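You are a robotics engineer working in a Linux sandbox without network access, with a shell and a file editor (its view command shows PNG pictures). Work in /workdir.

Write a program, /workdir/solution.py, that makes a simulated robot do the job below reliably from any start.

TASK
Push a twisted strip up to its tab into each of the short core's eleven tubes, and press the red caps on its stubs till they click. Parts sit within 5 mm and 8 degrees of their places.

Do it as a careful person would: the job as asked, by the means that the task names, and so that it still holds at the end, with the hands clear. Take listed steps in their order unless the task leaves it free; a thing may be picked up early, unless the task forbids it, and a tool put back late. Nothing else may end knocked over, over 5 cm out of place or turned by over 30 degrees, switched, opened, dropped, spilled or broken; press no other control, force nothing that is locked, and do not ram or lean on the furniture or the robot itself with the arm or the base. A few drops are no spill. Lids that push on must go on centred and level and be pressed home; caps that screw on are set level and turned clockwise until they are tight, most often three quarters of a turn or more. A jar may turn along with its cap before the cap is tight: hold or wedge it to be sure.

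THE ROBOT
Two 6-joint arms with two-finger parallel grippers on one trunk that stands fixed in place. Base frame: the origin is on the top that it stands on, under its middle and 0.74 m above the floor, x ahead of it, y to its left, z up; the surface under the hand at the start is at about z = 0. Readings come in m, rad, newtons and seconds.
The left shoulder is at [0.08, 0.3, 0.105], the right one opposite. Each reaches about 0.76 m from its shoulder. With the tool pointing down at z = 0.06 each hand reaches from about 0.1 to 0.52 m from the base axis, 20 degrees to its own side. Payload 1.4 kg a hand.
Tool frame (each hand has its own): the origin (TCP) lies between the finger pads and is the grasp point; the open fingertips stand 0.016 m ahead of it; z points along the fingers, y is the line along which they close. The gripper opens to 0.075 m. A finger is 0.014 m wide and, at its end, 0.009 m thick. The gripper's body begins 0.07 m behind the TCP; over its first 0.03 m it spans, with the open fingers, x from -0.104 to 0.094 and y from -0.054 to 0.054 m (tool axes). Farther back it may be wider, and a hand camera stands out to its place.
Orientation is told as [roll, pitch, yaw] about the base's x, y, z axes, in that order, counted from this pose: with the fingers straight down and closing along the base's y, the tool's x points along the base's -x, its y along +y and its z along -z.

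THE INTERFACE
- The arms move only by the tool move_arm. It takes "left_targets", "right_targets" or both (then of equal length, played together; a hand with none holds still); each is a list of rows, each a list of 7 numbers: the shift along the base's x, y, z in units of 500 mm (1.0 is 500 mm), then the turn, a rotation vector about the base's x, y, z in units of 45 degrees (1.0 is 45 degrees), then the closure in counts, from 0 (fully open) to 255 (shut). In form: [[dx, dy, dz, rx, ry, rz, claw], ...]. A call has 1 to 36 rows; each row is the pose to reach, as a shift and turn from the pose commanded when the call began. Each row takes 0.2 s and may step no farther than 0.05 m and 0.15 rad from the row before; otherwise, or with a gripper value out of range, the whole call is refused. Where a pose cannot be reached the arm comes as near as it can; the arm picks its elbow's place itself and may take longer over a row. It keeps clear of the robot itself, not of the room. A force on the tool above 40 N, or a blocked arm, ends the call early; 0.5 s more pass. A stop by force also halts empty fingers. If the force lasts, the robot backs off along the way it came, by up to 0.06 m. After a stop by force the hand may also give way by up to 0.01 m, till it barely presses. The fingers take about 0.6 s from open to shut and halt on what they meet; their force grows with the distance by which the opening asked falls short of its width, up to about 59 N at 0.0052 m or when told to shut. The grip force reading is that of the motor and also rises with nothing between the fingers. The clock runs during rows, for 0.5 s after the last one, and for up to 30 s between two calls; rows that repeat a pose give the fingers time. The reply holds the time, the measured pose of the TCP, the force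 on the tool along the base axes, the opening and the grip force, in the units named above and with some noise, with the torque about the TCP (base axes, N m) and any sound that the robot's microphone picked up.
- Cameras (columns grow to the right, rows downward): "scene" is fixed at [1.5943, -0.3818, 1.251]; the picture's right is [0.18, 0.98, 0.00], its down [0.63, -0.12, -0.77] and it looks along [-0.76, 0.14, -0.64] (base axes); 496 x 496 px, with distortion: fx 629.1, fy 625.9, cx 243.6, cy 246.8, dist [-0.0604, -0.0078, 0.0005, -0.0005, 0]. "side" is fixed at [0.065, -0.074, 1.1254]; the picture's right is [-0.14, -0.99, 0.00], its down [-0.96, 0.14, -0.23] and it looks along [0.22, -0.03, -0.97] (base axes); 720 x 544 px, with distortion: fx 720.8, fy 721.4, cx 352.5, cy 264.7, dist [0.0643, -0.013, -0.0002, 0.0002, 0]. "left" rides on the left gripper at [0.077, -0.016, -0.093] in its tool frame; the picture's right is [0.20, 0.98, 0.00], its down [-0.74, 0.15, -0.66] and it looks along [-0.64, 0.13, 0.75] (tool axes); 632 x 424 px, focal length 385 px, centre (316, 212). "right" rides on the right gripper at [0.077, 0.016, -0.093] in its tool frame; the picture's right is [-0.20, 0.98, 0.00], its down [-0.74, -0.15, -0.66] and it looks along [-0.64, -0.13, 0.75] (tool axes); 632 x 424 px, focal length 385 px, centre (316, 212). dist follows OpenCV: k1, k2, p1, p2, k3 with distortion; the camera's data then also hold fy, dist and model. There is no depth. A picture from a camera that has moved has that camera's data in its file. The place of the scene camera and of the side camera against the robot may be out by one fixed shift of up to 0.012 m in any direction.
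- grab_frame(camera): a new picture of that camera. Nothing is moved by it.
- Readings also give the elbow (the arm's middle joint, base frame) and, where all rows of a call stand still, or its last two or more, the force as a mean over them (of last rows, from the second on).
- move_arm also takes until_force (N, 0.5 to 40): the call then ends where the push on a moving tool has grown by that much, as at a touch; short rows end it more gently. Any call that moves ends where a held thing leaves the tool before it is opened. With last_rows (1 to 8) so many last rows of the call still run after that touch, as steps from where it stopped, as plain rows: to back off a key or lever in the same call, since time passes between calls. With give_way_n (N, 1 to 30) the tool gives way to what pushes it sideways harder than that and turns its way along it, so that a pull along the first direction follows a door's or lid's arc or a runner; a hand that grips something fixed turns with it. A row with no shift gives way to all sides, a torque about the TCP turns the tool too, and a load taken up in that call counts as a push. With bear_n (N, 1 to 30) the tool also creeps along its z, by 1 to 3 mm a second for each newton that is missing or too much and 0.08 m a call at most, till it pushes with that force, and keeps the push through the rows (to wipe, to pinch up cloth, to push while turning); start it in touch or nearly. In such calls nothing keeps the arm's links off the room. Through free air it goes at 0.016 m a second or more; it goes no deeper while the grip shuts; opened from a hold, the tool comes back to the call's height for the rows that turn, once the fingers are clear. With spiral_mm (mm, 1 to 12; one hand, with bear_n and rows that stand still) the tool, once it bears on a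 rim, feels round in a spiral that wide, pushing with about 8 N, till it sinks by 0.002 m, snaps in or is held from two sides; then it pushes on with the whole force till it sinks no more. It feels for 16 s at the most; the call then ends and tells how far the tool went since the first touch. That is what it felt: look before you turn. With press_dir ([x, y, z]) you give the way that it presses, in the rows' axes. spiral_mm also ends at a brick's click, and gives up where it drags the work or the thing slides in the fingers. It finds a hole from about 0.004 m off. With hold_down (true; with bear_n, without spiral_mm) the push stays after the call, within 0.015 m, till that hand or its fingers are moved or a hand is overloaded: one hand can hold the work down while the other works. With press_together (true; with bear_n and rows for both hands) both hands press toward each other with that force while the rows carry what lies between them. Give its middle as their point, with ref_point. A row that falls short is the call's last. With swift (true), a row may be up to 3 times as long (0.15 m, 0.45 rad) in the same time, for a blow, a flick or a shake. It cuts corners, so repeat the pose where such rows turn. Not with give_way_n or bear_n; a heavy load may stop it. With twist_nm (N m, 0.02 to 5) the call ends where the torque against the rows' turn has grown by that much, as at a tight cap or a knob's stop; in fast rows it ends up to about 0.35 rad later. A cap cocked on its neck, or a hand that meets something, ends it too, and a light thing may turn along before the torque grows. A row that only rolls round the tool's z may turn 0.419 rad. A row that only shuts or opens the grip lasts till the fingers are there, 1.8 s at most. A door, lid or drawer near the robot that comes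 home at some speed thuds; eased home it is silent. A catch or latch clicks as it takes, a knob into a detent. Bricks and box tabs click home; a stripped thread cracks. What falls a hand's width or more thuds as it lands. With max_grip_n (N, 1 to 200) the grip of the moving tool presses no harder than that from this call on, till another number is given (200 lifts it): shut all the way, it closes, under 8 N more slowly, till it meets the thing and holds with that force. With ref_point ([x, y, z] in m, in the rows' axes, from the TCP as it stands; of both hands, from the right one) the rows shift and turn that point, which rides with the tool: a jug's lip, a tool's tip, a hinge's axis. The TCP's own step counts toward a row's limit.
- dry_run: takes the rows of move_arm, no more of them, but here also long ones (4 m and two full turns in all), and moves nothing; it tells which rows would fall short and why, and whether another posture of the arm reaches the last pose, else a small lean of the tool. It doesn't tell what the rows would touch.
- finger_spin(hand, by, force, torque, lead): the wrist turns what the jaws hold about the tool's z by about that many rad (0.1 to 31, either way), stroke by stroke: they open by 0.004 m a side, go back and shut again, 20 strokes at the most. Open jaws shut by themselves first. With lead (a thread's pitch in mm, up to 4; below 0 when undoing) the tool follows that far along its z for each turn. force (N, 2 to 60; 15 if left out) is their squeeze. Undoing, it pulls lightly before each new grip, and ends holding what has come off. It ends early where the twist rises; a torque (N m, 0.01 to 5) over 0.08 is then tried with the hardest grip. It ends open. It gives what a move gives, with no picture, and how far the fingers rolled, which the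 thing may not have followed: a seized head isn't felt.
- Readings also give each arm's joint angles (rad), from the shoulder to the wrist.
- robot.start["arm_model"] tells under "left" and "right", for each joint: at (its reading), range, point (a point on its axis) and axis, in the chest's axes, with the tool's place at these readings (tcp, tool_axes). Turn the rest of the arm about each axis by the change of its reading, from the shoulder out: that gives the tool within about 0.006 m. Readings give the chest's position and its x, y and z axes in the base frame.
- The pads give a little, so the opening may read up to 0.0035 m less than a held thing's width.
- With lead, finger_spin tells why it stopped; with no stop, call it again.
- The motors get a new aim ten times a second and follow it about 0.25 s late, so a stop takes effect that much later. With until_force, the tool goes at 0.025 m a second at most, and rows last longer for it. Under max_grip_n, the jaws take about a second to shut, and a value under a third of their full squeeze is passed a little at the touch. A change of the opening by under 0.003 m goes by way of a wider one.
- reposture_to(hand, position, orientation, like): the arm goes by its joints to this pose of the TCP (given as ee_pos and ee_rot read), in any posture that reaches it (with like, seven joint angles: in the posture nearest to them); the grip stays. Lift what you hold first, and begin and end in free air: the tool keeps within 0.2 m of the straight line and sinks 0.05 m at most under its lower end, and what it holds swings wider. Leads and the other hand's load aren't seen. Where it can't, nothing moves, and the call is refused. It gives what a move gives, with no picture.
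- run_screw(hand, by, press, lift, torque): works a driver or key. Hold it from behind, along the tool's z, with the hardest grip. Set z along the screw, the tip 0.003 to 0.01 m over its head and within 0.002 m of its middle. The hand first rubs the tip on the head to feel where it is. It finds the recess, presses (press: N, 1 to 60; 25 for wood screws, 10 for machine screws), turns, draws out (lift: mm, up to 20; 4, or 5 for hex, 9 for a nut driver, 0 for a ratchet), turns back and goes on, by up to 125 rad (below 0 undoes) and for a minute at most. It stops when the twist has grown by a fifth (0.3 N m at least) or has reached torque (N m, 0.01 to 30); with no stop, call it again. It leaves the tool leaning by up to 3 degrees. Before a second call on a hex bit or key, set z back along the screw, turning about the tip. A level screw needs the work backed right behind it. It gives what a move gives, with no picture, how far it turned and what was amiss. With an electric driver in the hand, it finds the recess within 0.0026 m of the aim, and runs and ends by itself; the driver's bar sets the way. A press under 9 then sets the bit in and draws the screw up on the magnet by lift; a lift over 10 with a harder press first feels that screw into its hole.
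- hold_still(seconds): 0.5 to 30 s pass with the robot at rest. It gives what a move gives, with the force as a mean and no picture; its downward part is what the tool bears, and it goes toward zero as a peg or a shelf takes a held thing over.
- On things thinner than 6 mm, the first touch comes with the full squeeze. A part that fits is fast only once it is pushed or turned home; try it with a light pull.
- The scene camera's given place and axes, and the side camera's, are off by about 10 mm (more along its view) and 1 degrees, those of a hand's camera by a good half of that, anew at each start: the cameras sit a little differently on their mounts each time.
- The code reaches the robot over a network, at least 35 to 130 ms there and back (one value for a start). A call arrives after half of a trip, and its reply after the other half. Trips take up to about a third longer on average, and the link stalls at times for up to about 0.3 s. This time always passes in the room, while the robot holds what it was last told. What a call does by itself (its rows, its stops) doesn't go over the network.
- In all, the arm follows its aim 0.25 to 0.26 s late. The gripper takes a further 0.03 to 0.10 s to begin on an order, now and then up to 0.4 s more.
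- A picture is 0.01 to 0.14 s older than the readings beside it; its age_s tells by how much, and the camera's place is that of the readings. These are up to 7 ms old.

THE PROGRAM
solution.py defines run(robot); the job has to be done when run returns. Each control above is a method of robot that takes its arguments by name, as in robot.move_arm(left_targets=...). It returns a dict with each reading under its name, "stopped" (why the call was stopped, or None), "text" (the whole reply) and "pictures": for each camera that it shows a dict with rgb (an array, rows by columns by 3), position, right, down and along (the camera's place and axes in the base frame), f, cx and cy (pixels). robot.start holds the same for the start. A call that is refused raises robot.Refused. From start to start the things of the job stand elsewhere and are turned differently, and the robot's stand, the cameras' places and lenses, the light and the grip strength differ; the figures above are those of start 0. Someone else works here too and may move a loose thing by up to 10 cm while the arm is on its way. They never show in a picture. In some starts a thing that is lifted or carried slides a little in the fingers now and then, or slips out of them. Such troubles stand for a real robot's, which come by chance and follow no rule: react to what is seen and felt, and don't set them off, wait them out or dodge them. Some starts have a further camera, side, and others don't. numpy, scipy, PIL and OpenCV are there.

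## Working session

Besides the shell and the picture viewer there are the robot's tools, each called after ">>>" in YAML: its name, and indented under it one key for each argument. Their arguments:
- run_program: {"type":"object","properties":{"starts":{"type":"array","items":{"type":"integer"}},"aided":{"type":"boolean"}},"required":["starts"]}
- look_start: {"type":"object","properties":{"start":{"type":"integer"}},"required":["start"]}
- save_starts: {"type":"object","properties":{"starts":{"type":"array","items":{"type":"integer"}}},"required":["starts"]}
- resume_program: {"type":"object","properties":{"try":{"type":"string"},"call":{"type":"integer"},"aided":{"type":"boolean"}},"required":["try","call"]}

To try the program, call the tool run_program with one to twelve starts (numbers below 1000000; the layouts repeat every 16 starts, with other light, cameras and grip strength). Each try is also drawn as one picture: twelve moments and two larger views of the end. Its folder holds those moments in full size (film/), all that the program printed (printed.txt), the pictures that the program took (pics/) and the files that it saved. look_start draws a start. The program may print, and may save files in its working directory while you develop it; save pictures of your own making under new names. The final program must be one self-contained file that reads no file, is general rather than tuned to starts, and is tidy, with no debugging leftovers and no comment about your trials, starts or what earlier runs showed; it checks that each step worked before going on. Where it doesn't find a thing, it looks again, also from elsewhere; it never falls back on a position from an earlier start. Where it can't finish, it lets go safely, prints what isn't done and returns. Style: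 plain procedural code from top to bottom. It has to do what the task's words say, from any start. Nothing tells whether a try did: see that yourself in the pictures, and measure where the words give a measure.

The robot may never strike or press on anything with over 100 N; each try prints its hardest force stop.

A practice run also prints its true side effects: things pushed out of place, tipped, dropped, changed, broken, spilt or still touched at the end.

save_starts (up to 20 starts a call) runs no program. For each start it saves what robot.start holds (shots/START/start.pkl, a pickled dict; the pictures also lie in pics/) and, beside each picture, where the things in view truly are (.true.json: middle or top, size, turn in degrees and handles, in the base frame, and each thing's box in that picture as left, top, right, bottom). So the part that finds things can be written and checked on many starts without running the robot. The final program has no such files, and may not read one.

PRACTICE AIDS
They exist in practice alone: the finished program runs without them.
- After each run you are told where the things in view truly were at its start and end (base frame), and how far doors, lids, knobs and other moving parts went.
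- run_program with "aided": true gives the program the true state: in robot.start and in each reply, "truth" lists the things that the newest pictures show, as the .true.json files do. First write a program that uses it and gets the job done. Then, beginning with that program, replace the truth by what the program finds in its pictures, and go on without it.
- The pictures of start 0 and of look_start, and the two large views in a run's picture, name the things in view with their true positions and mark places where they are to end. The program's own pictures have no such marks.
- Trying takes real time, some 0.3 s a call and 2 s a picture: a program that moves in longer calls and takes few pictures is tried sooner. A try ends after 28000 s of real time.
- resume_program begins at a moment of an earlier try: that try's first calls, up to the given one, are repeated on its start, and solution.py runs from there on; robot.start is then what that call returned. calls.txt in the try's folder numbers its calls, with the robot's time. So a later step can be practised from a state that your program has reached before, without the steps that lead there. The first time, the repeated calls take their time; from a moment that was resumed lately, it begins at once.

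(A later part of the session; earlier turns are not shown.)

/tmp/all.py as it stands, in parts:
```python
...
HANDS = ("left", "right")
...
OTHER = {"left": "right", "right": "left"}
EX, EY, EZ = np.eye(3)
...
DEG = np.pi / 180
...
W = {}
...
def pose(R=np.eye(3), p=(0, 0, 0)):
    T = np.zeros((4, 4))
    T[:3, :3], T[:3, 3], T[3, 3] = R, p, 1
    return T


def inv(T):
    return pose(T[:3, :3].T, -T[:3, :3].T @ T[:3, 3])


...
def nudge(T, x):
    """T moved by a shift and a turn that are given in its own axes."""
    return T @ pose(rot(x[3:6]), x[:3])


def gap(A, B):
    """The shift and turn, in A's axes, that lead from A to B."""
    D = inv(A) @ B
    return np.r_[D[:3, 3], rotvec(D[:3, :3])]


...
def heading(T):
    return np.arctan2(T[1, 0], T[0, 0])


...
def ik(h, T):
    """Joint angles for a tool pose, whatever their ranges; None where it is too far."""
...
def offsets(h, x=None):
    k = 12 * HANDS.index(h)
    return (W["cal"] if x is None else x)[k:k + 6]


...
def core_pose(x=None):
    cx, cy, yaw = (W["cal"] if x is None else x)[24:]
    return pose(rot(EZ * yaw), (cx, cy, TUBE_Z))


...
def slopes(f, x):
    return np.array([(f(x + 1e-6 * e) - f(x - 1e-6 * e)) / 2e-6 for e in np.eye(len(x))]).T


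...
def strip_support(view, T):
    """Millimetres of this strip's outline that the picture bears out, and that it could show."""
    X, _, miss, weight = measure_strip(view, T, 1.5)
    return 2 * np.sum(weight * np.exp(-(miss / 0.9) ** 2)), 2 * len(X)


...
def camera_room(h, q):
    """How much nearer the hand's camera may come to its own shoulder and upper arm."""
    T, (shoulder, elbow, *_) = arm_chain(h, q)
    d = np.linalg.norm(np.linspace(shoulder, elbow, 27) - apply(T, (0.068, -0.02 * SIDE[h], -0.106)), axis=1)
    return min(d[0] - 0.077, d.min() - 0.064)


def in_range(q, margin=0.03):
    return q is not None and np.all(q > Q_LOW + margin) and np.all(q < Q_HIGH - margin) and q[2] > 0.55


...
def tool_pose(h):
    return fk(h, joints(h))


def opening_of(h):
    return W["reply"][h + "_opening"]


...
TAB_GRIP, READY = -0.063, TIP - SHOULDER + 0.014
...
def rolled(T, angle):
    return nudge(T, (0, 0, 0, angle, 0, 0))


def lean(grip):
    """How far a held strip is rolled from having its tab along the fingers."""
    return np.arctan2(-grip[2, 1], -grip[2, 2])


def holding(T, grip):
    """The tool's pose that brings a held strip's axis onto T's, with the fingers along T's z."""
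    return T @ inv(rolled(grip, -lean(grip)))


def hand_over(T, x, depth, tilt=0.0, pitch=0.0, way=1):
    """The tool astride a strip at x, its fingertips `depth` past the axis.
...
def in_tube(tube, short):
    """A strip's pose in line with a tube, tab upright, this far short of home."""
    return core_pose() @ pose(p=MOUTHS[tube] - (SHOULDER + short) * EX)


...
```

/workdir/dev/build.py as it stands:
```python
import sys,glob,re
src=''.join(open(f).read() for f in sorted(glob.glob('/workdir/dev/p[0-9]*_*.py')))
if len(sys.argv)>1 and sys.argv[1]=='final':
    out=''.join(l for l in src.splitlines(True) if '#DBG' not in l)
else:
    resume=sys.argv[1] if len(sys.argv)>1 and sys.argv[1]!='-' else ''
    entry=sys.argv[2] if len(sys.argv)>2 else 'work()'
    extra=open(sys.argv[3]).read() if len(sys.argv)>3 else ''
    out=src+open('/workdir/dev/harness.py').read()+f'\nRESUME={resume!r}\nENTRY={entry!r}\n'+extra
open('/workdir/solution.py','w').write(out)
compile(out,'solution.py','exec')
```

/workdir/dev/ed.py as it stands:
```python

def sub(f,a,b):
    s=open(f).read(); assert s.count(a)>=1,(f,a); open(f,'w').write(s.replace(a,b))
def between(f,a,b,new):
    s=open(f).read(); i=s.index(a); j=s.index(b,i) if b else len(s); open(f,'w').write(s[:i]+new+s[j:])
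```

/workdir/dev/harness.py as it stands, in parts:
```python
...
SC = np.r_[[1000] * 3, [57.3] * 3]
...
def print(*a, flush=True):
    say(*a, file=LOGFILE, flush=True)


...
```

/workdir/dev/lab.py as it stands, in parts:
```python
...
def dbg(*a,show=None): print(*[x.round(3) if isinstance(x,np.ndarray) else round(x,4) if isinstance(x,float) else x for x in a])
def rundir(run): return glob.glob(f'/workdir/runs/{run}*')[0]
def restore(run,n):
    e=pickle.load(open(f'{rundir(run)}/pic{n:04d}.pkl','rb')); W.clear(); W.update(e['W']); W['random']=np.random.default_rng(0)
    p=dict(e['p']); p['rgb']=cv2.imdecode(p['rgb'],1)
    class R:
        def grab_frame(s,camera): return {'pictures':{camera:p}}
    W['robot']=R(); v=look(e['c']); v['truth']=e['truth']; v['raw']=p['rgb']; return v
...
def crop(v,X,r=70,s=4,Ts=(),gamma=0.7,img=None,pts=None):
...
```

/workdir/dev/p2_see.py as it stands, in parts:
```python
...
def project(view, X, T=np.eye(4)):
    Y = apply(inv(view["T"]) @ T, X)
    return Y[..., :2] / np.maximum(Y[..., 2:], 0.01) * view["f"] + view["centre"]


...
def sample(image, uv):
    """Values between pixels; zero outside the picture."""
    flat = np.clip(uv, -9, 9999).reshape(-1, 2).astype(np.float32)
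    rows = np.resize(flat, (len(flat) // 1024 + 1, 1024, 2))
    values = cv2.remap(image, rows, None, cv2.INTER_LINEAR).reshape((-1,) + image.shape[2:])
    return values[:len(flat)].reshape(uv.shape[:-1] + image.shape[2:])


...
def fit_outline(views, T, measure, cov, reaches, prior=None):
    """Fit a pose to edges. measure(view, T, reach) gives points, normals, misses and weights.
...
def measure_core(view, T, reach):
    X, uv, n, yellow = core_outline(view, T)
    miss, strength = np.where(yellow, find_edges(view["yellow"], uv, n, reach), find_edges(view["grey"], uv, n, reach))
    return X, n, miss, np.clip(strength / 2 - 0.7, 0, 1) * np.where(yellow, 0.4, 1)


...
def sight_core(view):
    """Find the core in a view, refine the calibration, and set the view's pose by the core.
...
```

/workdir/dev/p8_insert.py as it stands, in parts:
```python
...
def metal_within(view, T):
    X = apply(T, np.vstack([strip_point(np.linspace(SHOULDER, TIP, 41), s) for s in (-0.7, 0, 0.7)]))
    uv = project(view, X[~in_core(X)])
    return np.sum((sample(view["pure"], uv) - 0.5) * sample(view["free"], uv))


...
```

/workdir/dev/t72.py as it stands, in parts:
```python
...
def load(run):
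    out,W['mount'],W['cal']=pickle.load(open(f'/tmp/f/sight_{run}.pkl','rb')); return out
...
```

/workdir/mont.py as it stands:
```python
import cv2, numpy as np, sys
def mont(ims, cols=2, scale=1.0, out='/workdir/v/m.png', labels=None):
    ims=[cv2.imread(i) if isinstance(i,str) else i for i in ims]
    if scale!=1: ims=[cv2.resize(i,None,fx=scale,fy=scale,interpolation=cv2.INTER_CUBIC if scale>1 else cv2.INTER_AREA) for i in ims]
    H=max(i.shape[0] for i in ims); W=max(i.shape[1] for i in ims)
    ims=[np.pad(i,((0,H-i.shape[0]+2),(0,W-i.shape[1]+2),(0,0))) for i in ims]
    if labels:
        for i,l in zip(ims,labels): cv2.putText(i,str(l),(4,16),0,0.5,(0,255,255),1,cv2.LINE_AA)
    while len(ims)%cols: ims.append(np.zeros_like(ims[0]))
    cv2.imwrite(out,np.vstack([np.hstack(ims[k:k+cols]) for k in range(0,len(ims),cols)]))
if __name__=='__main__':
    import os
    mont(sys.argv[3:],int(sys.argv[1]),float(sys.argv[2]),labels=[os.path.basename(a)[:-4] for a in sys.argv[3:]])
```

```bash
cd /workdir/dev; cat lab.py | head -60; cat > t80.py <<'EOF'
from lab import *
import pickle
W.update(pickle.load(open('/workdir/runs/022_start22/state1036.pkl','rb')))
print(offsets('right')/DEG, offsets('left')/DEG)
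for h in HANDS:
  for tube in (8,9,10):
    for p in (-10,-3,5,15):
        G=inv(hand_over(np.eye(4), TAB_GRIP, 0.007, pitch=p * DEG))
        out=[]
        for s in (READY+0.006,READY,READY-0.006):
            q=ik(h,holding(in_tube(tube,s),G))
            out.append(None if q is None else (bool(in_range(q,0.1)),round(camera_room(h,q)*1000),round(camera_room(h,q-offsets(h))*1000)))
        print(h,tube,p,out)
EOF
python build.py; python t80.py
```

```text
import sys,pickle,glob,os,time; sys.path.insert(0,'/workdir'); sys.path.insert(0,'/workdir/dev')
from mont import mont
src=''.join(open(f).read() for f in sorted(glob.glob('/workdir/dev/p[0-9]*_*.py')))
exec(compile(src,'/tmp/all.py','exec')); open('/tmp/all.py','w').write(src)
np.set_printoptions(precision=3,suppress=True,linewidth=200); SC=np.r_[[1000]*3,[57.3]*3]
def dbg(*a,show=None): print(*[x.round(3) if isinstance(x,np.ndarray) else round(x,4) if isinstance(x,float) else x for x in a])
def rundir(run): return glob.glob(f'/workdir/runs/{run}*')[0]
def restore(run,n):
    e=pickle.load(open(f'{rundir(run)}/pic{n:04d}.pkl','rb')); W.clear(); W.update(e['W']); W['random']=np.random.default_rng(0)
    p=dict(e['p']); p['rgb']=cv2.imdecode(p['rgb'],1)
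    class R:
        def grab_frame(s,camera): return {'pictures':{camera:p}}
    W['robot']=R(); v=look(e['c']); v['truth']=e['truth']; v['raw']=p['rgb']; return v
def shots(run): return [int(f[-8:-4]) for f in sorted(glob.glob(rundir(run)+'/pic0*.pkl')+glob.glob(rundir(run)+'/pic1*.pkl'))]
def crop(v,X,r=70,s=4,Ts=(),gamma=0.7,img=None,pts=None):
    c=project(v,np.array(X,float)); M=np.array([[s,0,s*(r-c[0])],[0,s,s*(r-c[1])]])
    src=v['raw'][:,:,::-1] if img is None else np.dstack([np.clip(img,0,255)]*3)
    im=cv2.warpAffine((255*(src/255)**gamma).astype(np.uint8),M,(2*r*s,2*r*s),flags=cv2.INTER_CUBIC)
    for T in Ts:
        T,me=T if isinstance(T,tuple) else (T,measure_strip)
        P,n,miss,w=me(v,T,1.5)
        for u,m,k in zip(project(v,P,T)@M[:,:2].T+M[:,2],miss,w): cv2.circle(im,tuple(np.round(u*8).astype(int).tolist()),9,(0,0,255) if k<0.3 or abs(m)>1 else (0,255,255),-1,cv2.LINE_AA,3)
    if pts is not None:
        for u in project(v,pts)@M[:,:2].T+M[:,2]: cv2.circle(im,tuple(np.round(u*8).astype(int).tolist()),9,(255,255,0),-1,cv2.LINE_AA,3)
    return im
[-0.043  0.848 -0.505  4.38  -1.99  -1.505] [1.317 1.1   0.136 5.627 0.973 4.453]
left 8 -10 [None, None, None]
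left 8 -3 [None, None, None]
left 8 5 [None, None, None]
left 8 15 [None, None, None]
left 9 -10 [None, None, None]
left 9 -3 [None, None, None]
left 9 5 [None, None, None]
left 9 15 [None, None, None]
left 10 -10 [None, None, None]
left 10 -3 [None, None, None]
left 10 5 [None, None, None]
left 10 15 [None, None, None]
right 8 -10 [(True, 42, 43), (True, 46, 47), (True, 49, 51)]
right 8 -3 [(True, 30, 33), (True, 33, 36), (True, 37, 40)]
right 8 5 [(True, 18, 22), (True, 20, 25), (True, 23, 28)]
right 8 15 [(True, 5, 11), (True, 7, 13), (True, 9, 16)]
right 9 -10 [(True, 26, 27), (True, 30, 31), (True, 34, 36)]
right 9 -3 [(True, 14, 15), (True, 17, 19), (True, 21, 23)]
right 9 5 [(True, -1, 2), (True, 2, 5), (True, 6, 9)]
right 9 15 [(True, -17, -13), (True, -15, -10), (True, -12, -7)]
right 10 -10 [(True, 14, 16), (True, 19, 21), (True, 23, 26)]
right 10 -3 [(True, 2, 2), (True, 6, 7), (True, 11, 12)]
right 10 5 [(True, -14, -14), (True, -11, -9), (True, -7, -5)]
right 10 15 [(True, -34, -32), (True, -32, -28), (True, -28, -24)]
```

```bash
cd /workdir/dev; cat > t80.py <<'EOF'
from lab import *
import pickle,json
W.update(pickle.load(open('/workdir/runs/022_start22/state1036.pkl','rb')))
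W['cal'][:24]=0
for s in range(16):
    f=glob.glob(f'/workdir/shots/{s}/pics/*scene*.true.json')
    if f:
        t=json.load(open(f[0])); t=t if isinstance(t,list) else list(t.values())[0]
        print(s,[ (x['name'][:6],x.get('centre')) for x in t if x['name'][0]=='l'],end=' ')
print()
h='right'
for cx,cy in ((0.3436,-0.15),(0.31,-0.11),(0.31,-0.16)):
  W['cal'][24:]=(cx,cy,0)
  for tube in (9,10):
    for p in (-3,5,15):
        G=inv(hand_over(np.eye(4), TAB_GRIP, 0.005, pitch=p * DEG))
        out=[]
        for r in (-40,-30,-20,0,20,30,40):
            q=ik(h,holding(rolled(in_tube(tube,READY+0.006),r*DEG),G))
            out.append(None if q is None else f"{round(camera_room(h,q)*1000):4d}{' ' if in_range(q,0.1) else '!'}")
        print(cx,cy,tube,f'{p:3d}',*out)
EOF
python t80.py
```

```text
Traceback (most recent call last):
  File "/workdir/dev/t80.py", line 9, in <module>
    print(s,[ (x['name'][:6],x.get('centre')) for x in t if x['name'][0]=='l'],end=' ')
                                                       ^
TypeError: 'float' object is not iterable
```

```bash
cd /workdir/dev; python - <<'EOF'
s=open('t80.py').read()
s=s.replace("t=t if isinstance(t,list) else list(t.values())[0]","t=t if isinstance(t,list) else [v for v in t.values() if isinstance(v,list)][0]")
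s=s.replace("print(s,[ (x['name'][:6],x.get('centre')) for x in t if x['name'][0]=='l'],end=' ')","print(s,[x.get('centre')[:2] for x in t if x['name'][0]=='l'],end=' ')")
open('t80.py','w').write(s)
EOF
python t80.py
```

```text
0 [[0.633, -0.108]] 1 [[0.633, -0.081]] 2 [[0.635, -0.072]] 3 [[0.632, -0.05]] 4 [[0.639, -0.005]] 5 [[0.579, 0.076]] 6 [[0.627, -0.171]] 7 [[0.635, -0.147]] 8 [[0.576, -0.121]] 9 [[0.628, 0.129]] 10 [[0.586, -0.112]] 11 [[0.634, -0.073]] 12 [[0.632, 0.07]] 13 [[0.627, -0.177]] 14 [[0.636, -0.007]] 15 [[0.639, 0.045]] 
0.3436 -0.15 9  -3   52    43    33    16     0    -6    -9 
0.3436 -0.15 9   5   39    29    20     2   -15   -22   -27 
0.3436 -0.15 9  15   23    13     4   -14   -30   -39   -47 
0.3436 -0.15 10  -3   28    21    14     4    -3    -2     1 
0.3436 -0.15 10   5   14     5    -2   -13   -18   -19   -17 
0.3436 -0.15 10  15   -3   -12   -20   -31   -39   -41   -40 
0.31 -0.11 9  -3   79    67    55    30     3   -14   -30 
0.31 -0.11 9   5   69    58    47    23    -2   -17   -34 
0.31 -0.11 9  15   58    48    37    15    -4   -15   -31 
0.31 -0.11 10  -3   52    42    31    10   -17   -31   -39 
0.31 -0.11 10   5   42    32    22     2   -23   -40   -52 
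0.31 -0.11 10  15   31    21    11    -6   -26   -44   -54 
0.31 -0.16 9  -3   32    22    13    -3   -27   -32   -30 
0.31 -0.16 9   5   21    12     3   -12   -38   -45   -42 
0.31 -0.16 9  15   10     1    -8   -20   -48   -59   -51 
0.31 -0.16 10  -3    6    -2    -7   -21   -25   -19   -10 
0.31 -0.16 10   5   -5   -13   -19   -31   -36   -28   -23 
0.31 -0.16 10  15  -16   -24   -30   -41   -48   -40   -38 
```

```bash
cd /workdir/runs; for r in 019_start16 019_start19 019_start28 019_start29 022_start18 022_start22 022_start23 022_start24 022_start25 022_start27 022_start37 022_start45; do echo -n "$r: "; awk '$2=="grip"{r=int(20*$4/($5+1e-9)); c[r]++; if($3=="False") f++} END{for(i=0;i<20;i++) if(c[i]) printf "%.2f:%d ",i/20,c[i]; print " unsighted",f}' $r/dbg.txt; done; cd ../dev; python /workdir/mont.py 2 0.6 /workdir/runs/022_start25/d0552_grip.jpg /workdir/runs/022_start25/d0554_grip.jpg /workdir/runs/022_start25/d0508_grip.jpg /workdir/runs/022_start22/d0660_grip.jpg
```

```text
019_start16: 0.50:4 0.55:12 0.60:7 0.65:2 0.70:1 0.75:2  unsighted 2
019_start19: 0.40:2 0.45:1 0.50:2 0.55:3 0.60:5 0.65:1 0.70:8 0.75:6 0.80:2  unsighted 
019_start28: 0.45:1 0.50:4 0.55:15 0.60:5 0.65:6 0.70:4 0.75:3  unsighted 4
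019_start29: 0.45:4 0.50:6 0.55:6 0.60:3 0.65:6  unsighted 
022_start18: 0.50:3 0.55:6 0.60:4 0.65:2 0.70:5 0.75:3  unsighted 1
022_start22: 0.40:2 0.45:8 0.50:10 0.55:2 0.60:2 0.65:2 0.70:4 0.80:3  unsighted 14
022_start23: 0.25:3 0.30:2 0.35:1 0.40:1 0.45:2 0.50:7 0.55:9 0.60:8 0.65:5 0.70:5 0.75:1  unsighted 
022_start24: 0.45:5 0.50:3 0.55:7 0.60:1 0.65:3 0.70:3 0.80:1  unsighted 
022_start25: 0.20:2 0.40:4 0.45:3 0.50:7 0.55:6 0.60:3 0.65:4 0.70:8 0.75:1  unsighted 
022_start27: 0.10:1 0.40:2 0.45:2 0.50:17 0.55:10 0.60:16 0.65:1  unsighted 46
022_start37: 0.45:1 0.50:2 0.55:3 0.60:5 0.65:7 0.70:7 0.75:1  unsighted 
022_start45: 0.30:1 0.40:1 0.45:1 0.50:10 0.55:11 0.60:14 0.65:2 0.70:9 0.75:1  unsighted 
```

View /workdir/v/m.png

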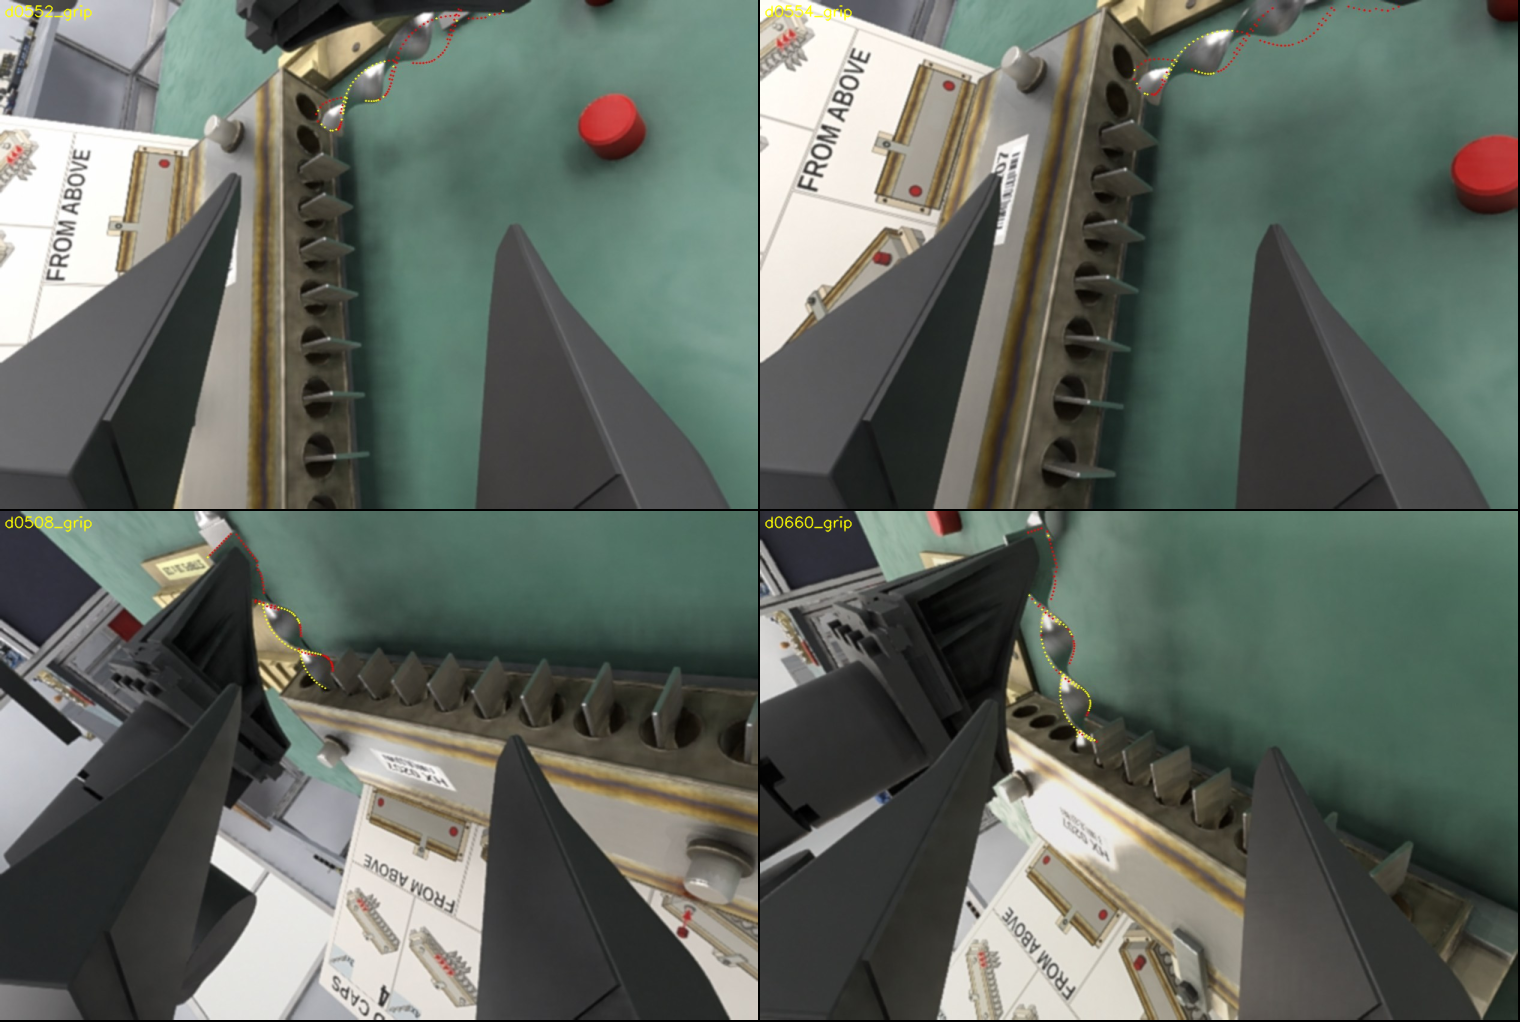

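```bash
cd /workdir/dev; cat p2_see.py
```

```text
# ---------------------------------------------------------------- pictures

def make_view(h, picture, opening):
    q = ik(h, given_pose(picture) @ inv(W["mount"][h]))
    rgb = cv2.GaussianBlur(picture["rgb"].astype(np.float32), (0, 0), 0.7)
    view = {"hand": h, "q": q, "T": camera_pose(h, q), "rgb": rgb, "grey": rgb.mean(2),
            "f": picture["f"], "centre": np.array([picture["cx"], picture["cy"]])}
    hidden = np.ones(rgb.shape[:2], np.uint8)
    hidden[1:-1, 1:-1] = 0
    for part in hand_parts(opening):
        cover(view, hidden, apply(fk(h, q + offsets(h)), part))
    view["free"] = 1 - cv2.dilate(hidden, np.ones((7, 7))).astype(np.float32)
    add_colours(view)
    return view


def hand_parts(opening):
    """The fingers and their rail as convex pieces, each given by its corners in the tool frame."""
    parts = [np.array(list(itertools.product((-0.098, 0.010), (-0.053, 0.053), (-0.068, -0.096))))]
    for side in (1, -1):
        for pair in zip(FINGER, FINGER[1:]):
            parts.append(np.array([(x, side * (opening / 2 + y), z) for z, back, thick in pair
                                   for x in (back, 0.008) for y in (0, thick)]))
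    return parts


def cover(view, mask, corners):
    """Paint a convex body into a mask."""
    if apply(inv(view["T"]), corners)[:, 2].min() > 0.005:
        cv2.fillConvexPoly(mask, cv2.convexHull(np.round(project(view, corners)).astype(np.int32)), 1)


def project(view, X, T=np.eye(4)):
    Y = apply(inv(view["T"]) @ T, X)
    return Y[..., :2] / np.maximum(Y[..., 2:], 0.01) * view["f"] + view["centre"]


def on_plane(view, uv, z):
    """Where the rays through pixels meet the level plane at height z."""
    uv = np.asarray(uv, float)
    rays = np.concatenate([(uv - view["centre"]) / view["f"], np.ones(uv.shape[:-1] + (1,))], -1)
    rays = rays @ view["T"][:3, :3].T
    return view["T"][:3, 3] + rays * (z - view["T"][2, 3]) / np.minimum(rays[..., 2:], -1e-3)


def sample(image, uv):
    """Values between pixels; zero outside the picture."""
    flat = np.clip(uv, -9, 9999).reshape(-1, 2).astype(np.float32)
    rows = np.resize(flat, (len(flat) // 1024 + 1, 1024, 2))
    values = cv2.remap(image, rows, None, cv2.INTER_LINEAR).reshape((-1,) + image.shape[2:])
    return values[:len(flat)].reshape(uv.shape[:-1] + image.shape[2:])


def edge_normals(view, T, X, along, outward):
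    """Pixels of edge points, and the normals there that point to the side of `outward`."""
    uv = project(view, X, T)
    n = unit(project(view, X + 1e-4 * along, T) - uv)[:, ::-1] * (1, -1)
    return uv, n * np.sign(np.sum(n * (project(view, X + 1e-4 * outward, T) - uv), 1))[:, None]


def find_edges(image, uv, n, reach):
    """How far along each normal the image rises most steeply, and by how much a pixel."""
    s = np.arange(-reach - 0.5, reach + 0.6, 0.25)
    values = sample(image, uv[:, None] + s[:, None] * n[:, None])
    rise, s = values[:, 4:] - values[:, :-4], s[2:-2]
    if rise.ndim == 3:
        rise = np.linalg.norm(rise, axis=2)
    best = np.argmax(rise * np.exp(-0.5 * (s / reach) ** 2), 1)
    strength = rise[np.arange(len(best)), best]
    weight = np.clip(rise - 0.5 * strength[:, None], 0, None) * (abs(s - s[best, None]) < 1.6) + 1e-9
    return weight @ s / weight.sum(1), strength


def edge_slopes(view, T, X, n):
    """How edge points move along their normals, in pixels, as T is nudged."""
    C = inv(view["T"]) @ T
    Y = apply(C, X)
    pull = np.c_[n, -np.sum(n * Y[:, :2], 1) / Y[:, 2]] * view["f"] / Y[:, 2:] @ C[:3, :3]
    return np.c_[pull, np.cross(X, pull)]


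def fit_outline(views, T, measure, cov, reaches, prior=None):
    """Fit a pose to edges. measure(view, T, reach) gives points, normals, misses and weights.

    A seventh unknown is the swelling of outlines by blur. Returns the pose, what the pictures
    alone tell about it (an information matrix) and the share of edge points that agree.
    """
    prior = T if prior is None else prior
    stiffness = np.zeros((7, 7))
    stiffness[:6, :6], stiffness[6, 6] = np.linalg.inv(cov), 1 / 0.3 ** 2
    swell, info, agree = 0.0, np.zeros((7, 7)), 0.0
    for reach in reaches:
        found = [(view,) + measure(view, T, reach) for view in views]
        J = np.vstack([np.c_[edge_slopes(v, T, X, n), np.ones(len(X))] for v, X, n, _, _ in found])
        miss = np.concatenate([f[3] for f in found]) - swell
        trust = np.concatenate([f[4] for f in found])
        x = np.zeros(7)
        for scale in (0.5, 0.3, 0.2):
            weight = trust / (1 + ((miss - J @ x) / (0.2 + scale * reach)) ** 2) ** 2
            info = J.T @ (J * weight[:, None])
            pull = J.T @ (weight * miss) - stiffness @ np.r_[gap(prior, T), swell]
            x = np.linalg.solve(info + stiffness, pull)
        agree = np.sum((abs(miss - J @ x) < 0.8) & (trust > 0)) / max(len(miss), 20)
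        T, swell = nudge(T, x), swell + x[6]
    info = info[:6, :6] - np.outer(info[:6, 6], info[6, :6]) / (info[6, 6] + stiffness[6, 6])
    return T, info, agree


# ---------------------------------------------------------------- the core

def core_edges():
    """Points on the mouths, round the label and along the dark seams in the yellow bands.

    For each: its place, its direction, the way to the bright side, and whether that is the yellow side.
    """
    a = np.arange(28) * 2 * np.pi / 28
    ring = np.tile(np.c_[0 * a, np.cos(a), np.sin(a)], (TUBES, 1))
    edges = [np.c_[np.repeat(MOUTHS, 28, 0) + TUBE_RADIUS * ring, np.cross(EX, ring), ring, np.zeros(len(ring))]]
    x0, x1, y0, y1, z = LABEL
    corners = [(x0, y0), (x1, y0), (x1, y1), (x0, y1)]
    lines = [(p, q, 0.0025, 0) for p, q in zip(corners, corners[1:] + corners[:1])]
    for x, side in itertools.product(SEAMS, (1, -1)):
        lines.append(((x + 0.0023 * side, side * SEAM_END), (x + 0.0023 * side, -side * SEAM_END), 0.009, 1))
        lines.append(((x + 0.0075 + 0.004 * side, side * SEAM_END), (x + 0.0075 - 0.004 * side, side * SEAM_END), 0.002, 1))
    for p, q, step, yellow in lines:
        p, d = np.r_[p, z], np.r_[np.subtract(q, p), 0]
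        for s in np.linspace(0.06, 0.94, int(np.linalg.norm(d) / step)):
            edges.append(np.r_[p + s * d, unit(d), np.cross(EZ, unit(d)), yellow])
    return np.split(np.vstack(edges), (3, 6, 9), 1)


CORE_EDGES = core_edges()


def core_outline(view, T):
    """The core's edge points that nothing hides, with their pixels, normals and kind."""
    X, along, bright, yellow = CORE_EDGES
    uv, n = edge_normals(view, T, X, along, bright)
    tabs = np.zeros(view["grey"].shape, np.uint8)
    for mouth in MOUTHS[W["filled"]]:
        cover(view, tabs, apply(T, mouth + list(itertools.product((-0.023, 0), (-0.003, 0.003), (-0.014, 0.012)))))
    use = (sample(view["free"], uv) > 0.99) & (sample(tabs, uv) == 0)
    use &= (X[:, 0] > 0) | (unit(apply(inv(T), view["T"][:3, 3]) - X)[:, 0] < -0.2)
    return X[use], uv[use], n[use], yellow[use, 0] > 0


def measure_core(view, T, reach):
    X, uv, n, yellow = core_outline(view, T)
    miss, strength = np.where(yellow, find_edges(view["yellow"], uv, n, reach), find_edges(view["grey"], uv, n, reach))
    return X, n, miss, np.clip(strength / 2 - 0.7, 0, 1) * np.where(yellow, 0.4, 1)


def slid_onto_core(view, T):
    """The core's pose, turned about the eye to where its edges fit the picture best."""
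    _, uv, n, yellow = core_outline(view, T)
    shifts = np.array(list(itertools.product(np.arange(-21, 22, 1.5), repeat=2)))
    spots = uv + shifts[:, None]
    rises = [sample(view[kind], spots + 1.5 * n) - sample(view[kind], spots - 1.5 * n) for kind in ("yellow", "grey")]
    score = np.sqrt(np.clip(np.where(yellow, *rises), 0, 25)).sum(1)
    u, v = shifts[np.argmax(score * np.exp(-0.5 * np.sum(shifts ** 2, 1) / 60 ** 2))] / view["f"]
    return nudge(view["T"], (0, 0, 0, -v, u, 0)) @ inv(view["T"]) @ T


def dark_ovals(view):
    """Middle and longer axis, in pixels, of all that looks like a tube's mouth."""
    ovals = []
    for level in np.geomspace(130, 10, 26):
        outlines = cv2.findContours((view["grey"] < level).astype(np.uint8), cv2.RETR_LIST,
                                    cv2.CHAIN_APPROX_NONE)[0]
        for c in outlines:
            if not 20 < len(c) < 300 or cv2.contourArea(c, True) > -35:
                continue
            middle, (a, b), angle = cv2.fitEllipse(c)
            if not 0 < b < 4 * a or any(np.hypot(*(o[:2] - middle)) < a / 2 for o in ovals):
                continue
            radii = np.hypot(*((c[:, 0] - middle) @ rot(EZ * angle * DEG)[:2, :2] / (a / 2, b / 2)).T)
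            if np.std(radii) * a / 2 < 0.5 + 0.01 * a and abs(radii.mean() - 1) < 0.03:
                ovals.append(np.array([*middle, b]))
    return np.array(ovals).reshape(-1, 3)


def row_of_mouths(view):
    """Pixels and places of the longest evenly spaced row of mouths, from left to right."""
    ovals = dark_ovals(view)
    X = on_plane(view, ovals[:, :2], TUBE_Z)
    size = ovals[:, 2] * apply(inv(view["T"]), X)[:, 2] / view["f"]
    keep = (size > 0.013) & (size < 0.034)
    uv, X, best = ovals[keep, :2], X[keep], []
    for i, j in itertools.permutations(range(len(X)), 2):
        d = X[j] - X[i]
        if abs(np.linalg.norm(d) - TUBE_PITCH) > 0.01 or d[1] > -abs(d[0]):
            continue
        row = [i, j]
        while len(row) <= TUBES:
            off = np.linalg.norm(X - (2 * X[row[-1]] - X[row[-2]]), axis=1)
            if off.min() > 0.005:
                break
            row.append(off.argmin())
        best = max(best, row, key=len)
    return uv[best], X[best]


def core_spread(view):
    """How far the core may seem out of place in this view, as a covariance."""
    T, h, q = core_pose(), view["hand"], view["q"]
    J = slopes(lambda x: gap(T, view["T"] @ inv(camera_pose(h, q, x)) @ core_pose(x)), W["cal"])
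    return J @ W["cov"] @ J.T + joint_play(view, T)


def match_mouths(view):
    """The core's pose as the mouths' middles give it, or None if too few of them show."""
    uv, X = row_of_mouths(view)
    if len(uv) < 5:
        return None
    T, cov = core_pose(), core_spread(view)
    place = 5 - apply(inv(T), X)[:, 1] / TUBE_PITCH - np.arange(len(X))
    first = int(np.clip(round(place.mean()), 0, max(TUBES - len(uv), 0)))
    if len(uv) > TUBES or len(uv) < TUBES and cov[1, 1] > TUBE_PITCH ** 2:
        return None
    mouths, x = MOUTHS[first:first + len(uv)], np.zeros(6)
    for _ in range(6):
        J = slopes(lambda d: project(view, mouths, nudge(T, d)).ravel(), x)
        miss = (uv - project(view, mouths, nudge(T, x))).ravel() + J @ x
        x = np.linalg.solve(J.T @ J + np.linalg.inv(cov), J.T @ miss)
    return nudge(T, x)


def sight_core(view):
    """Find the core in a view, refine the calibration, and set the view's pose by the core.

    The fit must be clearly better than those that lie whole tubes to the side of it.
    """
    def fits(guesses):
        found = [fit_outline([view], T, measure_core, spread, (5, 4, 3, 2, 1.5, 1.5), core_pose()) for T in guesses]
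        return sorted(found, key=lambda fit: -fit[2])

    spread = 4 * core_spread(view)
    best = fits(T for T in (core_pose(), slid_onto_core(view, core_pose()), match_mouths(view)) if T is not None)[0]
    asides = [best[0] @ pose(p=k * TUBE_PITCH * EY) for k in (-2, -1, 1, 2)]
    rivals = fits(T for T in asides if abs(gap(core_pose(), T)[1]) < 3 * spread[1, 1] ** 0.5 + 0.008)
    (T, info, agree), *rivals = sorted([best] + rivals, key=lambda fit: -fit[2])
    noise = np.linalg.inv(info + np.eye(6)) + np.diag([0.0002] * 3 + [0.002] * 3) ** 2
    W["dbg"] = np.array([agree] + [f[2] for f in rivals]), np.sqrt(np.diag(noise)) * SC  #DBG
    if agree < max([0.62] + [fit[2] + 0.04 for fit in rivals]) or np.trace(noise[:3, :3]) > 0.004 ** 2:
        return False
    h, q, seen = view["hand"], view["q"], inv(view["T"]) @ T
    learn(lambda x: gap(core_pose(x), camera_pose(h, q, x) @ seen), noise + joint_play(view, T))
    view["T"] = core_pose() @ inv(seen)
    return True
```

```bash
cd /workdir/dev; cat > t81.py <<'EOF'
from lab import *
for run in ('022_start22','019_start28','019_start16','022_start18'):
    ns=[int(l.split()[0]) for l in open(rundir(run)+'/dbg.txt') if l.split()[1:3] in (['grip','False'],['tab','False'])]
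    for n in ns[::2]:
        v=restore(run,n)
        X,nn,miss,w=measure_core(v,core_pose(),3)
        ok=sight_core(v)
        sat=(v['raw'].min(2)>248).astype(np.float32)
        print(run,n,ok,*W['dbg'],len(X),'mouth',(X[:,0]==0).sum(),'sat',round(float(sample(sat,project(v,X,core_pose())).mean()),2))
EOF
python t81.py
```

```text
022_start22 398 False [0.568] [1.556 2.561 0.899 0.179 0.498 0.298] 417 mouth 193 sat 0.11
022_start22 403 False [0.525] [1.864 3.11  1.043 0.189 0.644 0.338] 417 mouth 193 sat 0.0
022_start22 508 False [0.504] [0.967 0.859 0.567 0.219 0.342 0.336] 378 mouth 177 sat 0.25
022_start22 650 False [0.578] [1.209 1.185 0.909 0.257 0.337 0.324] 321 mouth 126 sat 0.0
022_start22 655 False [0.604] [1.215 1.209 0.91  0.255 0.328 0.321] 321 mouth 126 sat 0.0
022_start22 662 False [0.568] [1.224 1.204 0.921 0.258 0.329 0.324] 322 mouth 127 sat 0.0
022_start22 667 False [0.588] [1.193 1.168 0.897 0.253 0.323 0.32 ] 322 mouth 127 sat 0.02
019_start28 488 False [0.582] [0.838 1.225 0.567 0.171 0.32  0.211] 435 mouth 199 sat 0.0
019_start28 495 False [0.552] [0.852 1.224 0.57  0.174 0.354 0.221] 436 mouth 200 sat 0.0
019_start16 176 False [0.582] [1.209 2.044 0.786 0.262 0.325 0.352] 348 mouth 153 sat 0.01
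022_start18 237 False [0.617] [1.205 1.934 0.861 0.224 0.289 0.298] 404 mouth 183 sat 0.0
```

```bash
cd /workdir/dev; python - <<'EOF'
from ed import *
sub('p2_see.py','''    if agree < max([0.62] + [fit[2] + 0.04 for fit in rivals]) or np.trace(noise[:3, :3]) > 0.004 ** 2:''','''    needed = max(0.62, rivals[0][2] + 0.04) if rivals else 0.45
    if agree < needed or np.trace(noise[:3, :3]) > 0.004 ** 2:''')
EOF
cat > t82.py <<'EOF'
from lab import *
import re
# all first grip measurements with low ratio: wide search
for run in ('022_start25','022_start23','022_start45','022_start27','022_start22','019_start19'):
    for l in open(rundir(run)+'/dbg.txt'):
        f=l.split()
        if f[1]=='grip' and float(f[3])<0.40*float(f[4]):
            n=int(f[0]); v=restore(run,n); sight_core(v); h=OTHER[v['hand']]; held=W['held'][h]; tool=tool_pose(h)
            prior=tool@held['taken']
            pinch = rolled(prior, -lean(held["taken"])) @ pose(p=TAB_GRIP * EX)
            J = slopes(lambda d: gap(prior, nudge(pinch, d) @ inv(pinch) @ prior), np.zeros(6))
            cov = J @ np.diag(np.array([0.004, 0.002, 0.004, 15 * DEG, 8 * DEG, 6 * DEG]) ** 2) @ J.T
            G=[nudge(pinch, (x, 0, z, r*DEG, p * DEG, y*DEG)) @ inv(pinch) @ prior for x,z,r,p,y in itertools.product((0,-0.005,0.005),(0,),(-60,-30,0,30,60,90),np.arange(-30,31,4),(-12,-6,0,6,12))]
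            G=sorted(G,key=lambda T:-metal_within(v,T))[:8]
            fits=[fit_outline([v],T,measure_strip,cov,(7,5,4,3,2,1.5),prior)[0] for T in G]
            T=max(fits,key=lambda T:strip_support(v,T)[0])
            tr=min((t for t in v['truth'] if t['name'][0]=='t'),key=lambda t:np.linalg.norm(np.array(t['centre'])-T[:3,3]))
            print(run,n,f[3],f[4],'open',opening_of(h),'->',np.round(strip_support(v,T)),(gap(pinch, T @ inv(prior) @ pinch)*SC).round(1),T[:3,3].round(3),round(heading(T)/DEG),'true',tr['centre'],tr['turn'],tr['tilt'])
EOF
python t82.py
```

```text
Traceback (most recent call last):
  File "/workdir/dev/t82.py", line 18, in <module>
    print(run,n,f[3],f[4],'open',opening_of(h),'->',np.round(strip_support(v,T)),(gap(pinch, T @ inv(prior) @ pinch)*SC).round(1),T[:3,3].round(3),round(heading(T)/DEG),'true',tr['centre'],tr['turn'],tr['tilt'])
                                                                                                                                                                                             ~~^^^^^^^^
KeyError: 'turn'
```

```bash
cd /workdir/dev; sed -i "s/tr\['turn'\]/tr.get('yaw')/" t82.py; python t82.py
```

```text
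022_start25 552 62 252 open 0.0016 -> [24. 76.] [  4.7  -2.6   0.5  -5.5 -20.4 -19.2] [0.264 0.011 0.068] -19 true [0.273, 0.033, 0.054] 0.0 169
022_start25 554 55 232 open 0.0016 -> [ 34. 234.] [ 8.   0.4  7.5 19.9 -4.5  2.1] [0.275 0.035 0.058] 2 true [0.273, 0.033, 0.054] 0.0 169
022_start23 566 46 172 open 0.0023 -> [111. 144.] [ 0.8 -0.8  2.8 -1.4  1.3 -8.8] [ 0.268 -0.304  0.046] -9 true [0.267, -0.305, 0.045] -8.0 0
022_start23 568 24 90 open 0.0023 -> [65. 80.] [ 0.8 -1.3  2.8 -4.2  1.3 -8.6] [ 0.268 -0.304  0.046] -8 true [0.267, -0.305, 0.045] -8.0 0
022_start23 608 52 158 open 0.0026 -> [116. 160.] [ 0.6 -1.2  3.9 -2.2  1.4 -8.6] [ 0.269 -0.302  0.048] -8 true [0.268, -0.304, 0.046] -8.0 0
022_start23 610 26 92 open 0.0026 -> [79. 92.] [ 0.6 -1.4  3.3 -4.4  1.1 -8.4] [ 0.269 -0.303  0.048] -8 true [0.268, -0.304, 0.046] -8.0 0
022_start23 681 67 218 open 0.0022 -> [104. 154.] [ 1.2 -0.8  2.6 -5.7  2.5 -9.7] [ 0.282 -0.3    0.04 ] -7 true [0.28, -0.301, 0.039] -6.0 1
022_start23 683 62 162 open 0.0022 -> [102. 142.] [ 0.9 -0.5  1.8 -3.9  1.8 -9.7] [ 0.282 -0.299  0.039] -7 true [0.28, -0.3, 0.039] -6.0 1
022_start45 432 85 270 open 0.0021 -> [116. 272.] [ 1.7 -0.5  2.2 -1.8  0.9 -7.4] [ 0.276 -0.193  0.048] -7 true [0.267, -0.189, 0.047] -6.0 179Traceback (most recent call last):
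  File "/workdir/dev/t82.py", line 7, in <module>
    if f[1]=='grip' and float(f[3])<0.40*float(f[4]):
       ~^^^
IndexError: list index out of range
```

```bash
cd /workdir/dev; cat > t83.py <<'EOF'
from lab import *
ims=[]
for n in (552,554):
    v=restore('022_start25',n); sight_core(v); h=OTHER[v['hand']]; held=W['held'][h]; tool=tool_pose(h)
    prior=tool@held['taken']
    pinch = rolled(prior, -lean(held["taken"])) @ pose(p=TAB_GRIP * EX)
    J = slopes(lambda d: gap(prior, nudge(pinch, d) @ inv(pinch) @ prior), np.zeros(6))
    cov = J @ np.diag(np.array([0.006, 0.002, 0.006, 15 * DEG, 10 * DEG, 3 * DEG]) ** 2) @ J.T
    t0=time.time()
    G=[nudge(pinch, (x, 0, z, r*DEG, p * DEG, y*DEG)) @ inv(pinch) @ prior for x,z,r,p,y in itertools.product((0,-0.005,0.005,0.01),(-0.01,-0.005,0,0.005,0.01,0.015),(0,),np.arange(-30,31,3),(0,))]
    sc=np.array([metal_within(v,T) for T in G]); o=np.argsort(-sc)[:8]
    print(time.time()-t0, prior[:3,3], pinch[:3,2])
    out=[]
    for k in o:
        T=fit_outline([v],G[k],measure_strip,cov,(7,5,4,3,2,1.5),prior)[0]
        print(round(sc[k],1),(gap(pinch, G[k] @ inv(prior) @ pinch)*SC).round(0),np.round(strip_support(v,T)),(gap(pinch, T @ inv(prior) @ pinch)*SC).round(1),T[:3,3])
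        out.append(T)
    T=max(out,key=lambda T:strip_support(v,T)[0])
    ims.append(crop(v,prior[:3,3],r=110,s=3,Ts=[T]))
cv2.imwrite('/workdir/v/m.png',np.hstack(ims))
EOF
python t83.py
```

```text
0.42641544342041016 [0.267 0.033 0.045] [-0.    -0.001  1.   ]
10.5 [10.  0. 15.  0.  6. -0.] [125. 212.] [ 8.8 -1.6 20.8 -1.3 11.1  0.4] [0.274 0.032 0.054]
9.3 [ 5.  0. 15.  0.  6. -0.] [125. 212.] [ 8.8 -1.6 20.8 -1.3 11.1  0.4] [0.274 0.032 0.054]
5.5 [-5.  0. 15.  0.  3. -0.] [ 41. 206.] [-2.3 -1.4  9.5  3.7  2.6 -3.5] [0.264 0.028 0.052]
5.3 [ 5.  0. 10.  0.  3. -0.] [125. 212.] [ 8.8 -1.6 20.8 -1.3 11.1  0.4] [0.274 0.032 0.054]
4.0 [10.  0. 15.  0.  3. -0.] [ 55. 250.] [10.2 -0.9 14.4 -4.3  2.2  0.9] [0.277 0.033 0.057]
3.7 [-0.  0. 15.  0.  3. -0.] [110. 204.] [ 7.6 -2.  20.3  5.  11.1 -1.2] [0.273 0.03  0.053]
3.6 [ 5.  0. 15.  0.  3. -0.] [121. 206.] [ 9.1 -1.5 20.7 -3.  11.1  0.3] [0.275 0.032 0.054]
3.6 [-0.  0. 15.  0.  6. -0.] [125. 212.] [ 8.8 -1.6 20.8 -1.5 11.1  0.4] [0.274 0.032 0.054]
0.38570094108581543 [0.267 0.033 0.045] [ 0.001 -0.001  1.   ]
6.8 [10.  0. 15.  0.  6. -0.] [103. 176.] [ 9.3 -1.4 18.9 -1.5 10.6  0.2] [0.275 0.032 0.052]
5.1 [ 5.  0. 15.  0.  6. -0.] [103. 178.] [ 9.1 -1.5 19.  -1.3 10.6  0.3] [0.275 0.032 0.052]
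1.6 [10.  0. 10.  0.  3. -0.] [105. 178.] [ 9.4 -1.4 19.  -2.1 10.6  0.3] [0.275 0.032 0.052]
0.7 [ 5.  0. 10.  0.  3. -0.] [101. 176.] [ 9.1 -1.5 19.  -0.8 10.6  0.2] [0.275 0.032 0.052]
0.0 [ -0.   0.  15.  -0. -30.  -0.] [ 22. 252.] [14.3  1.   9.  19.7 -2.   2.2] [0.281 0.036 0.056]
0.0 [ -0.   0.  15.  -0. -27.  -0.] [ 34. 242.] [12.4  0.1  6.7 15.7 -0.6 -0.4] [0.279 0.033 0.052]
0.0 [ -0.   0.  15.  -0. -24.  -0.] [ 37. 216.] [10.2 -0.7 12.2 12.9  3.3  1.7] [0.277 0.035 0.054]
0.0 [ 10.   0.   5.  -0. -30.  -0.] [ 30. 266.] [14.2  0.6  5.7 19.7 -0.7  1.6] [0.281 0.035 0.052]
```

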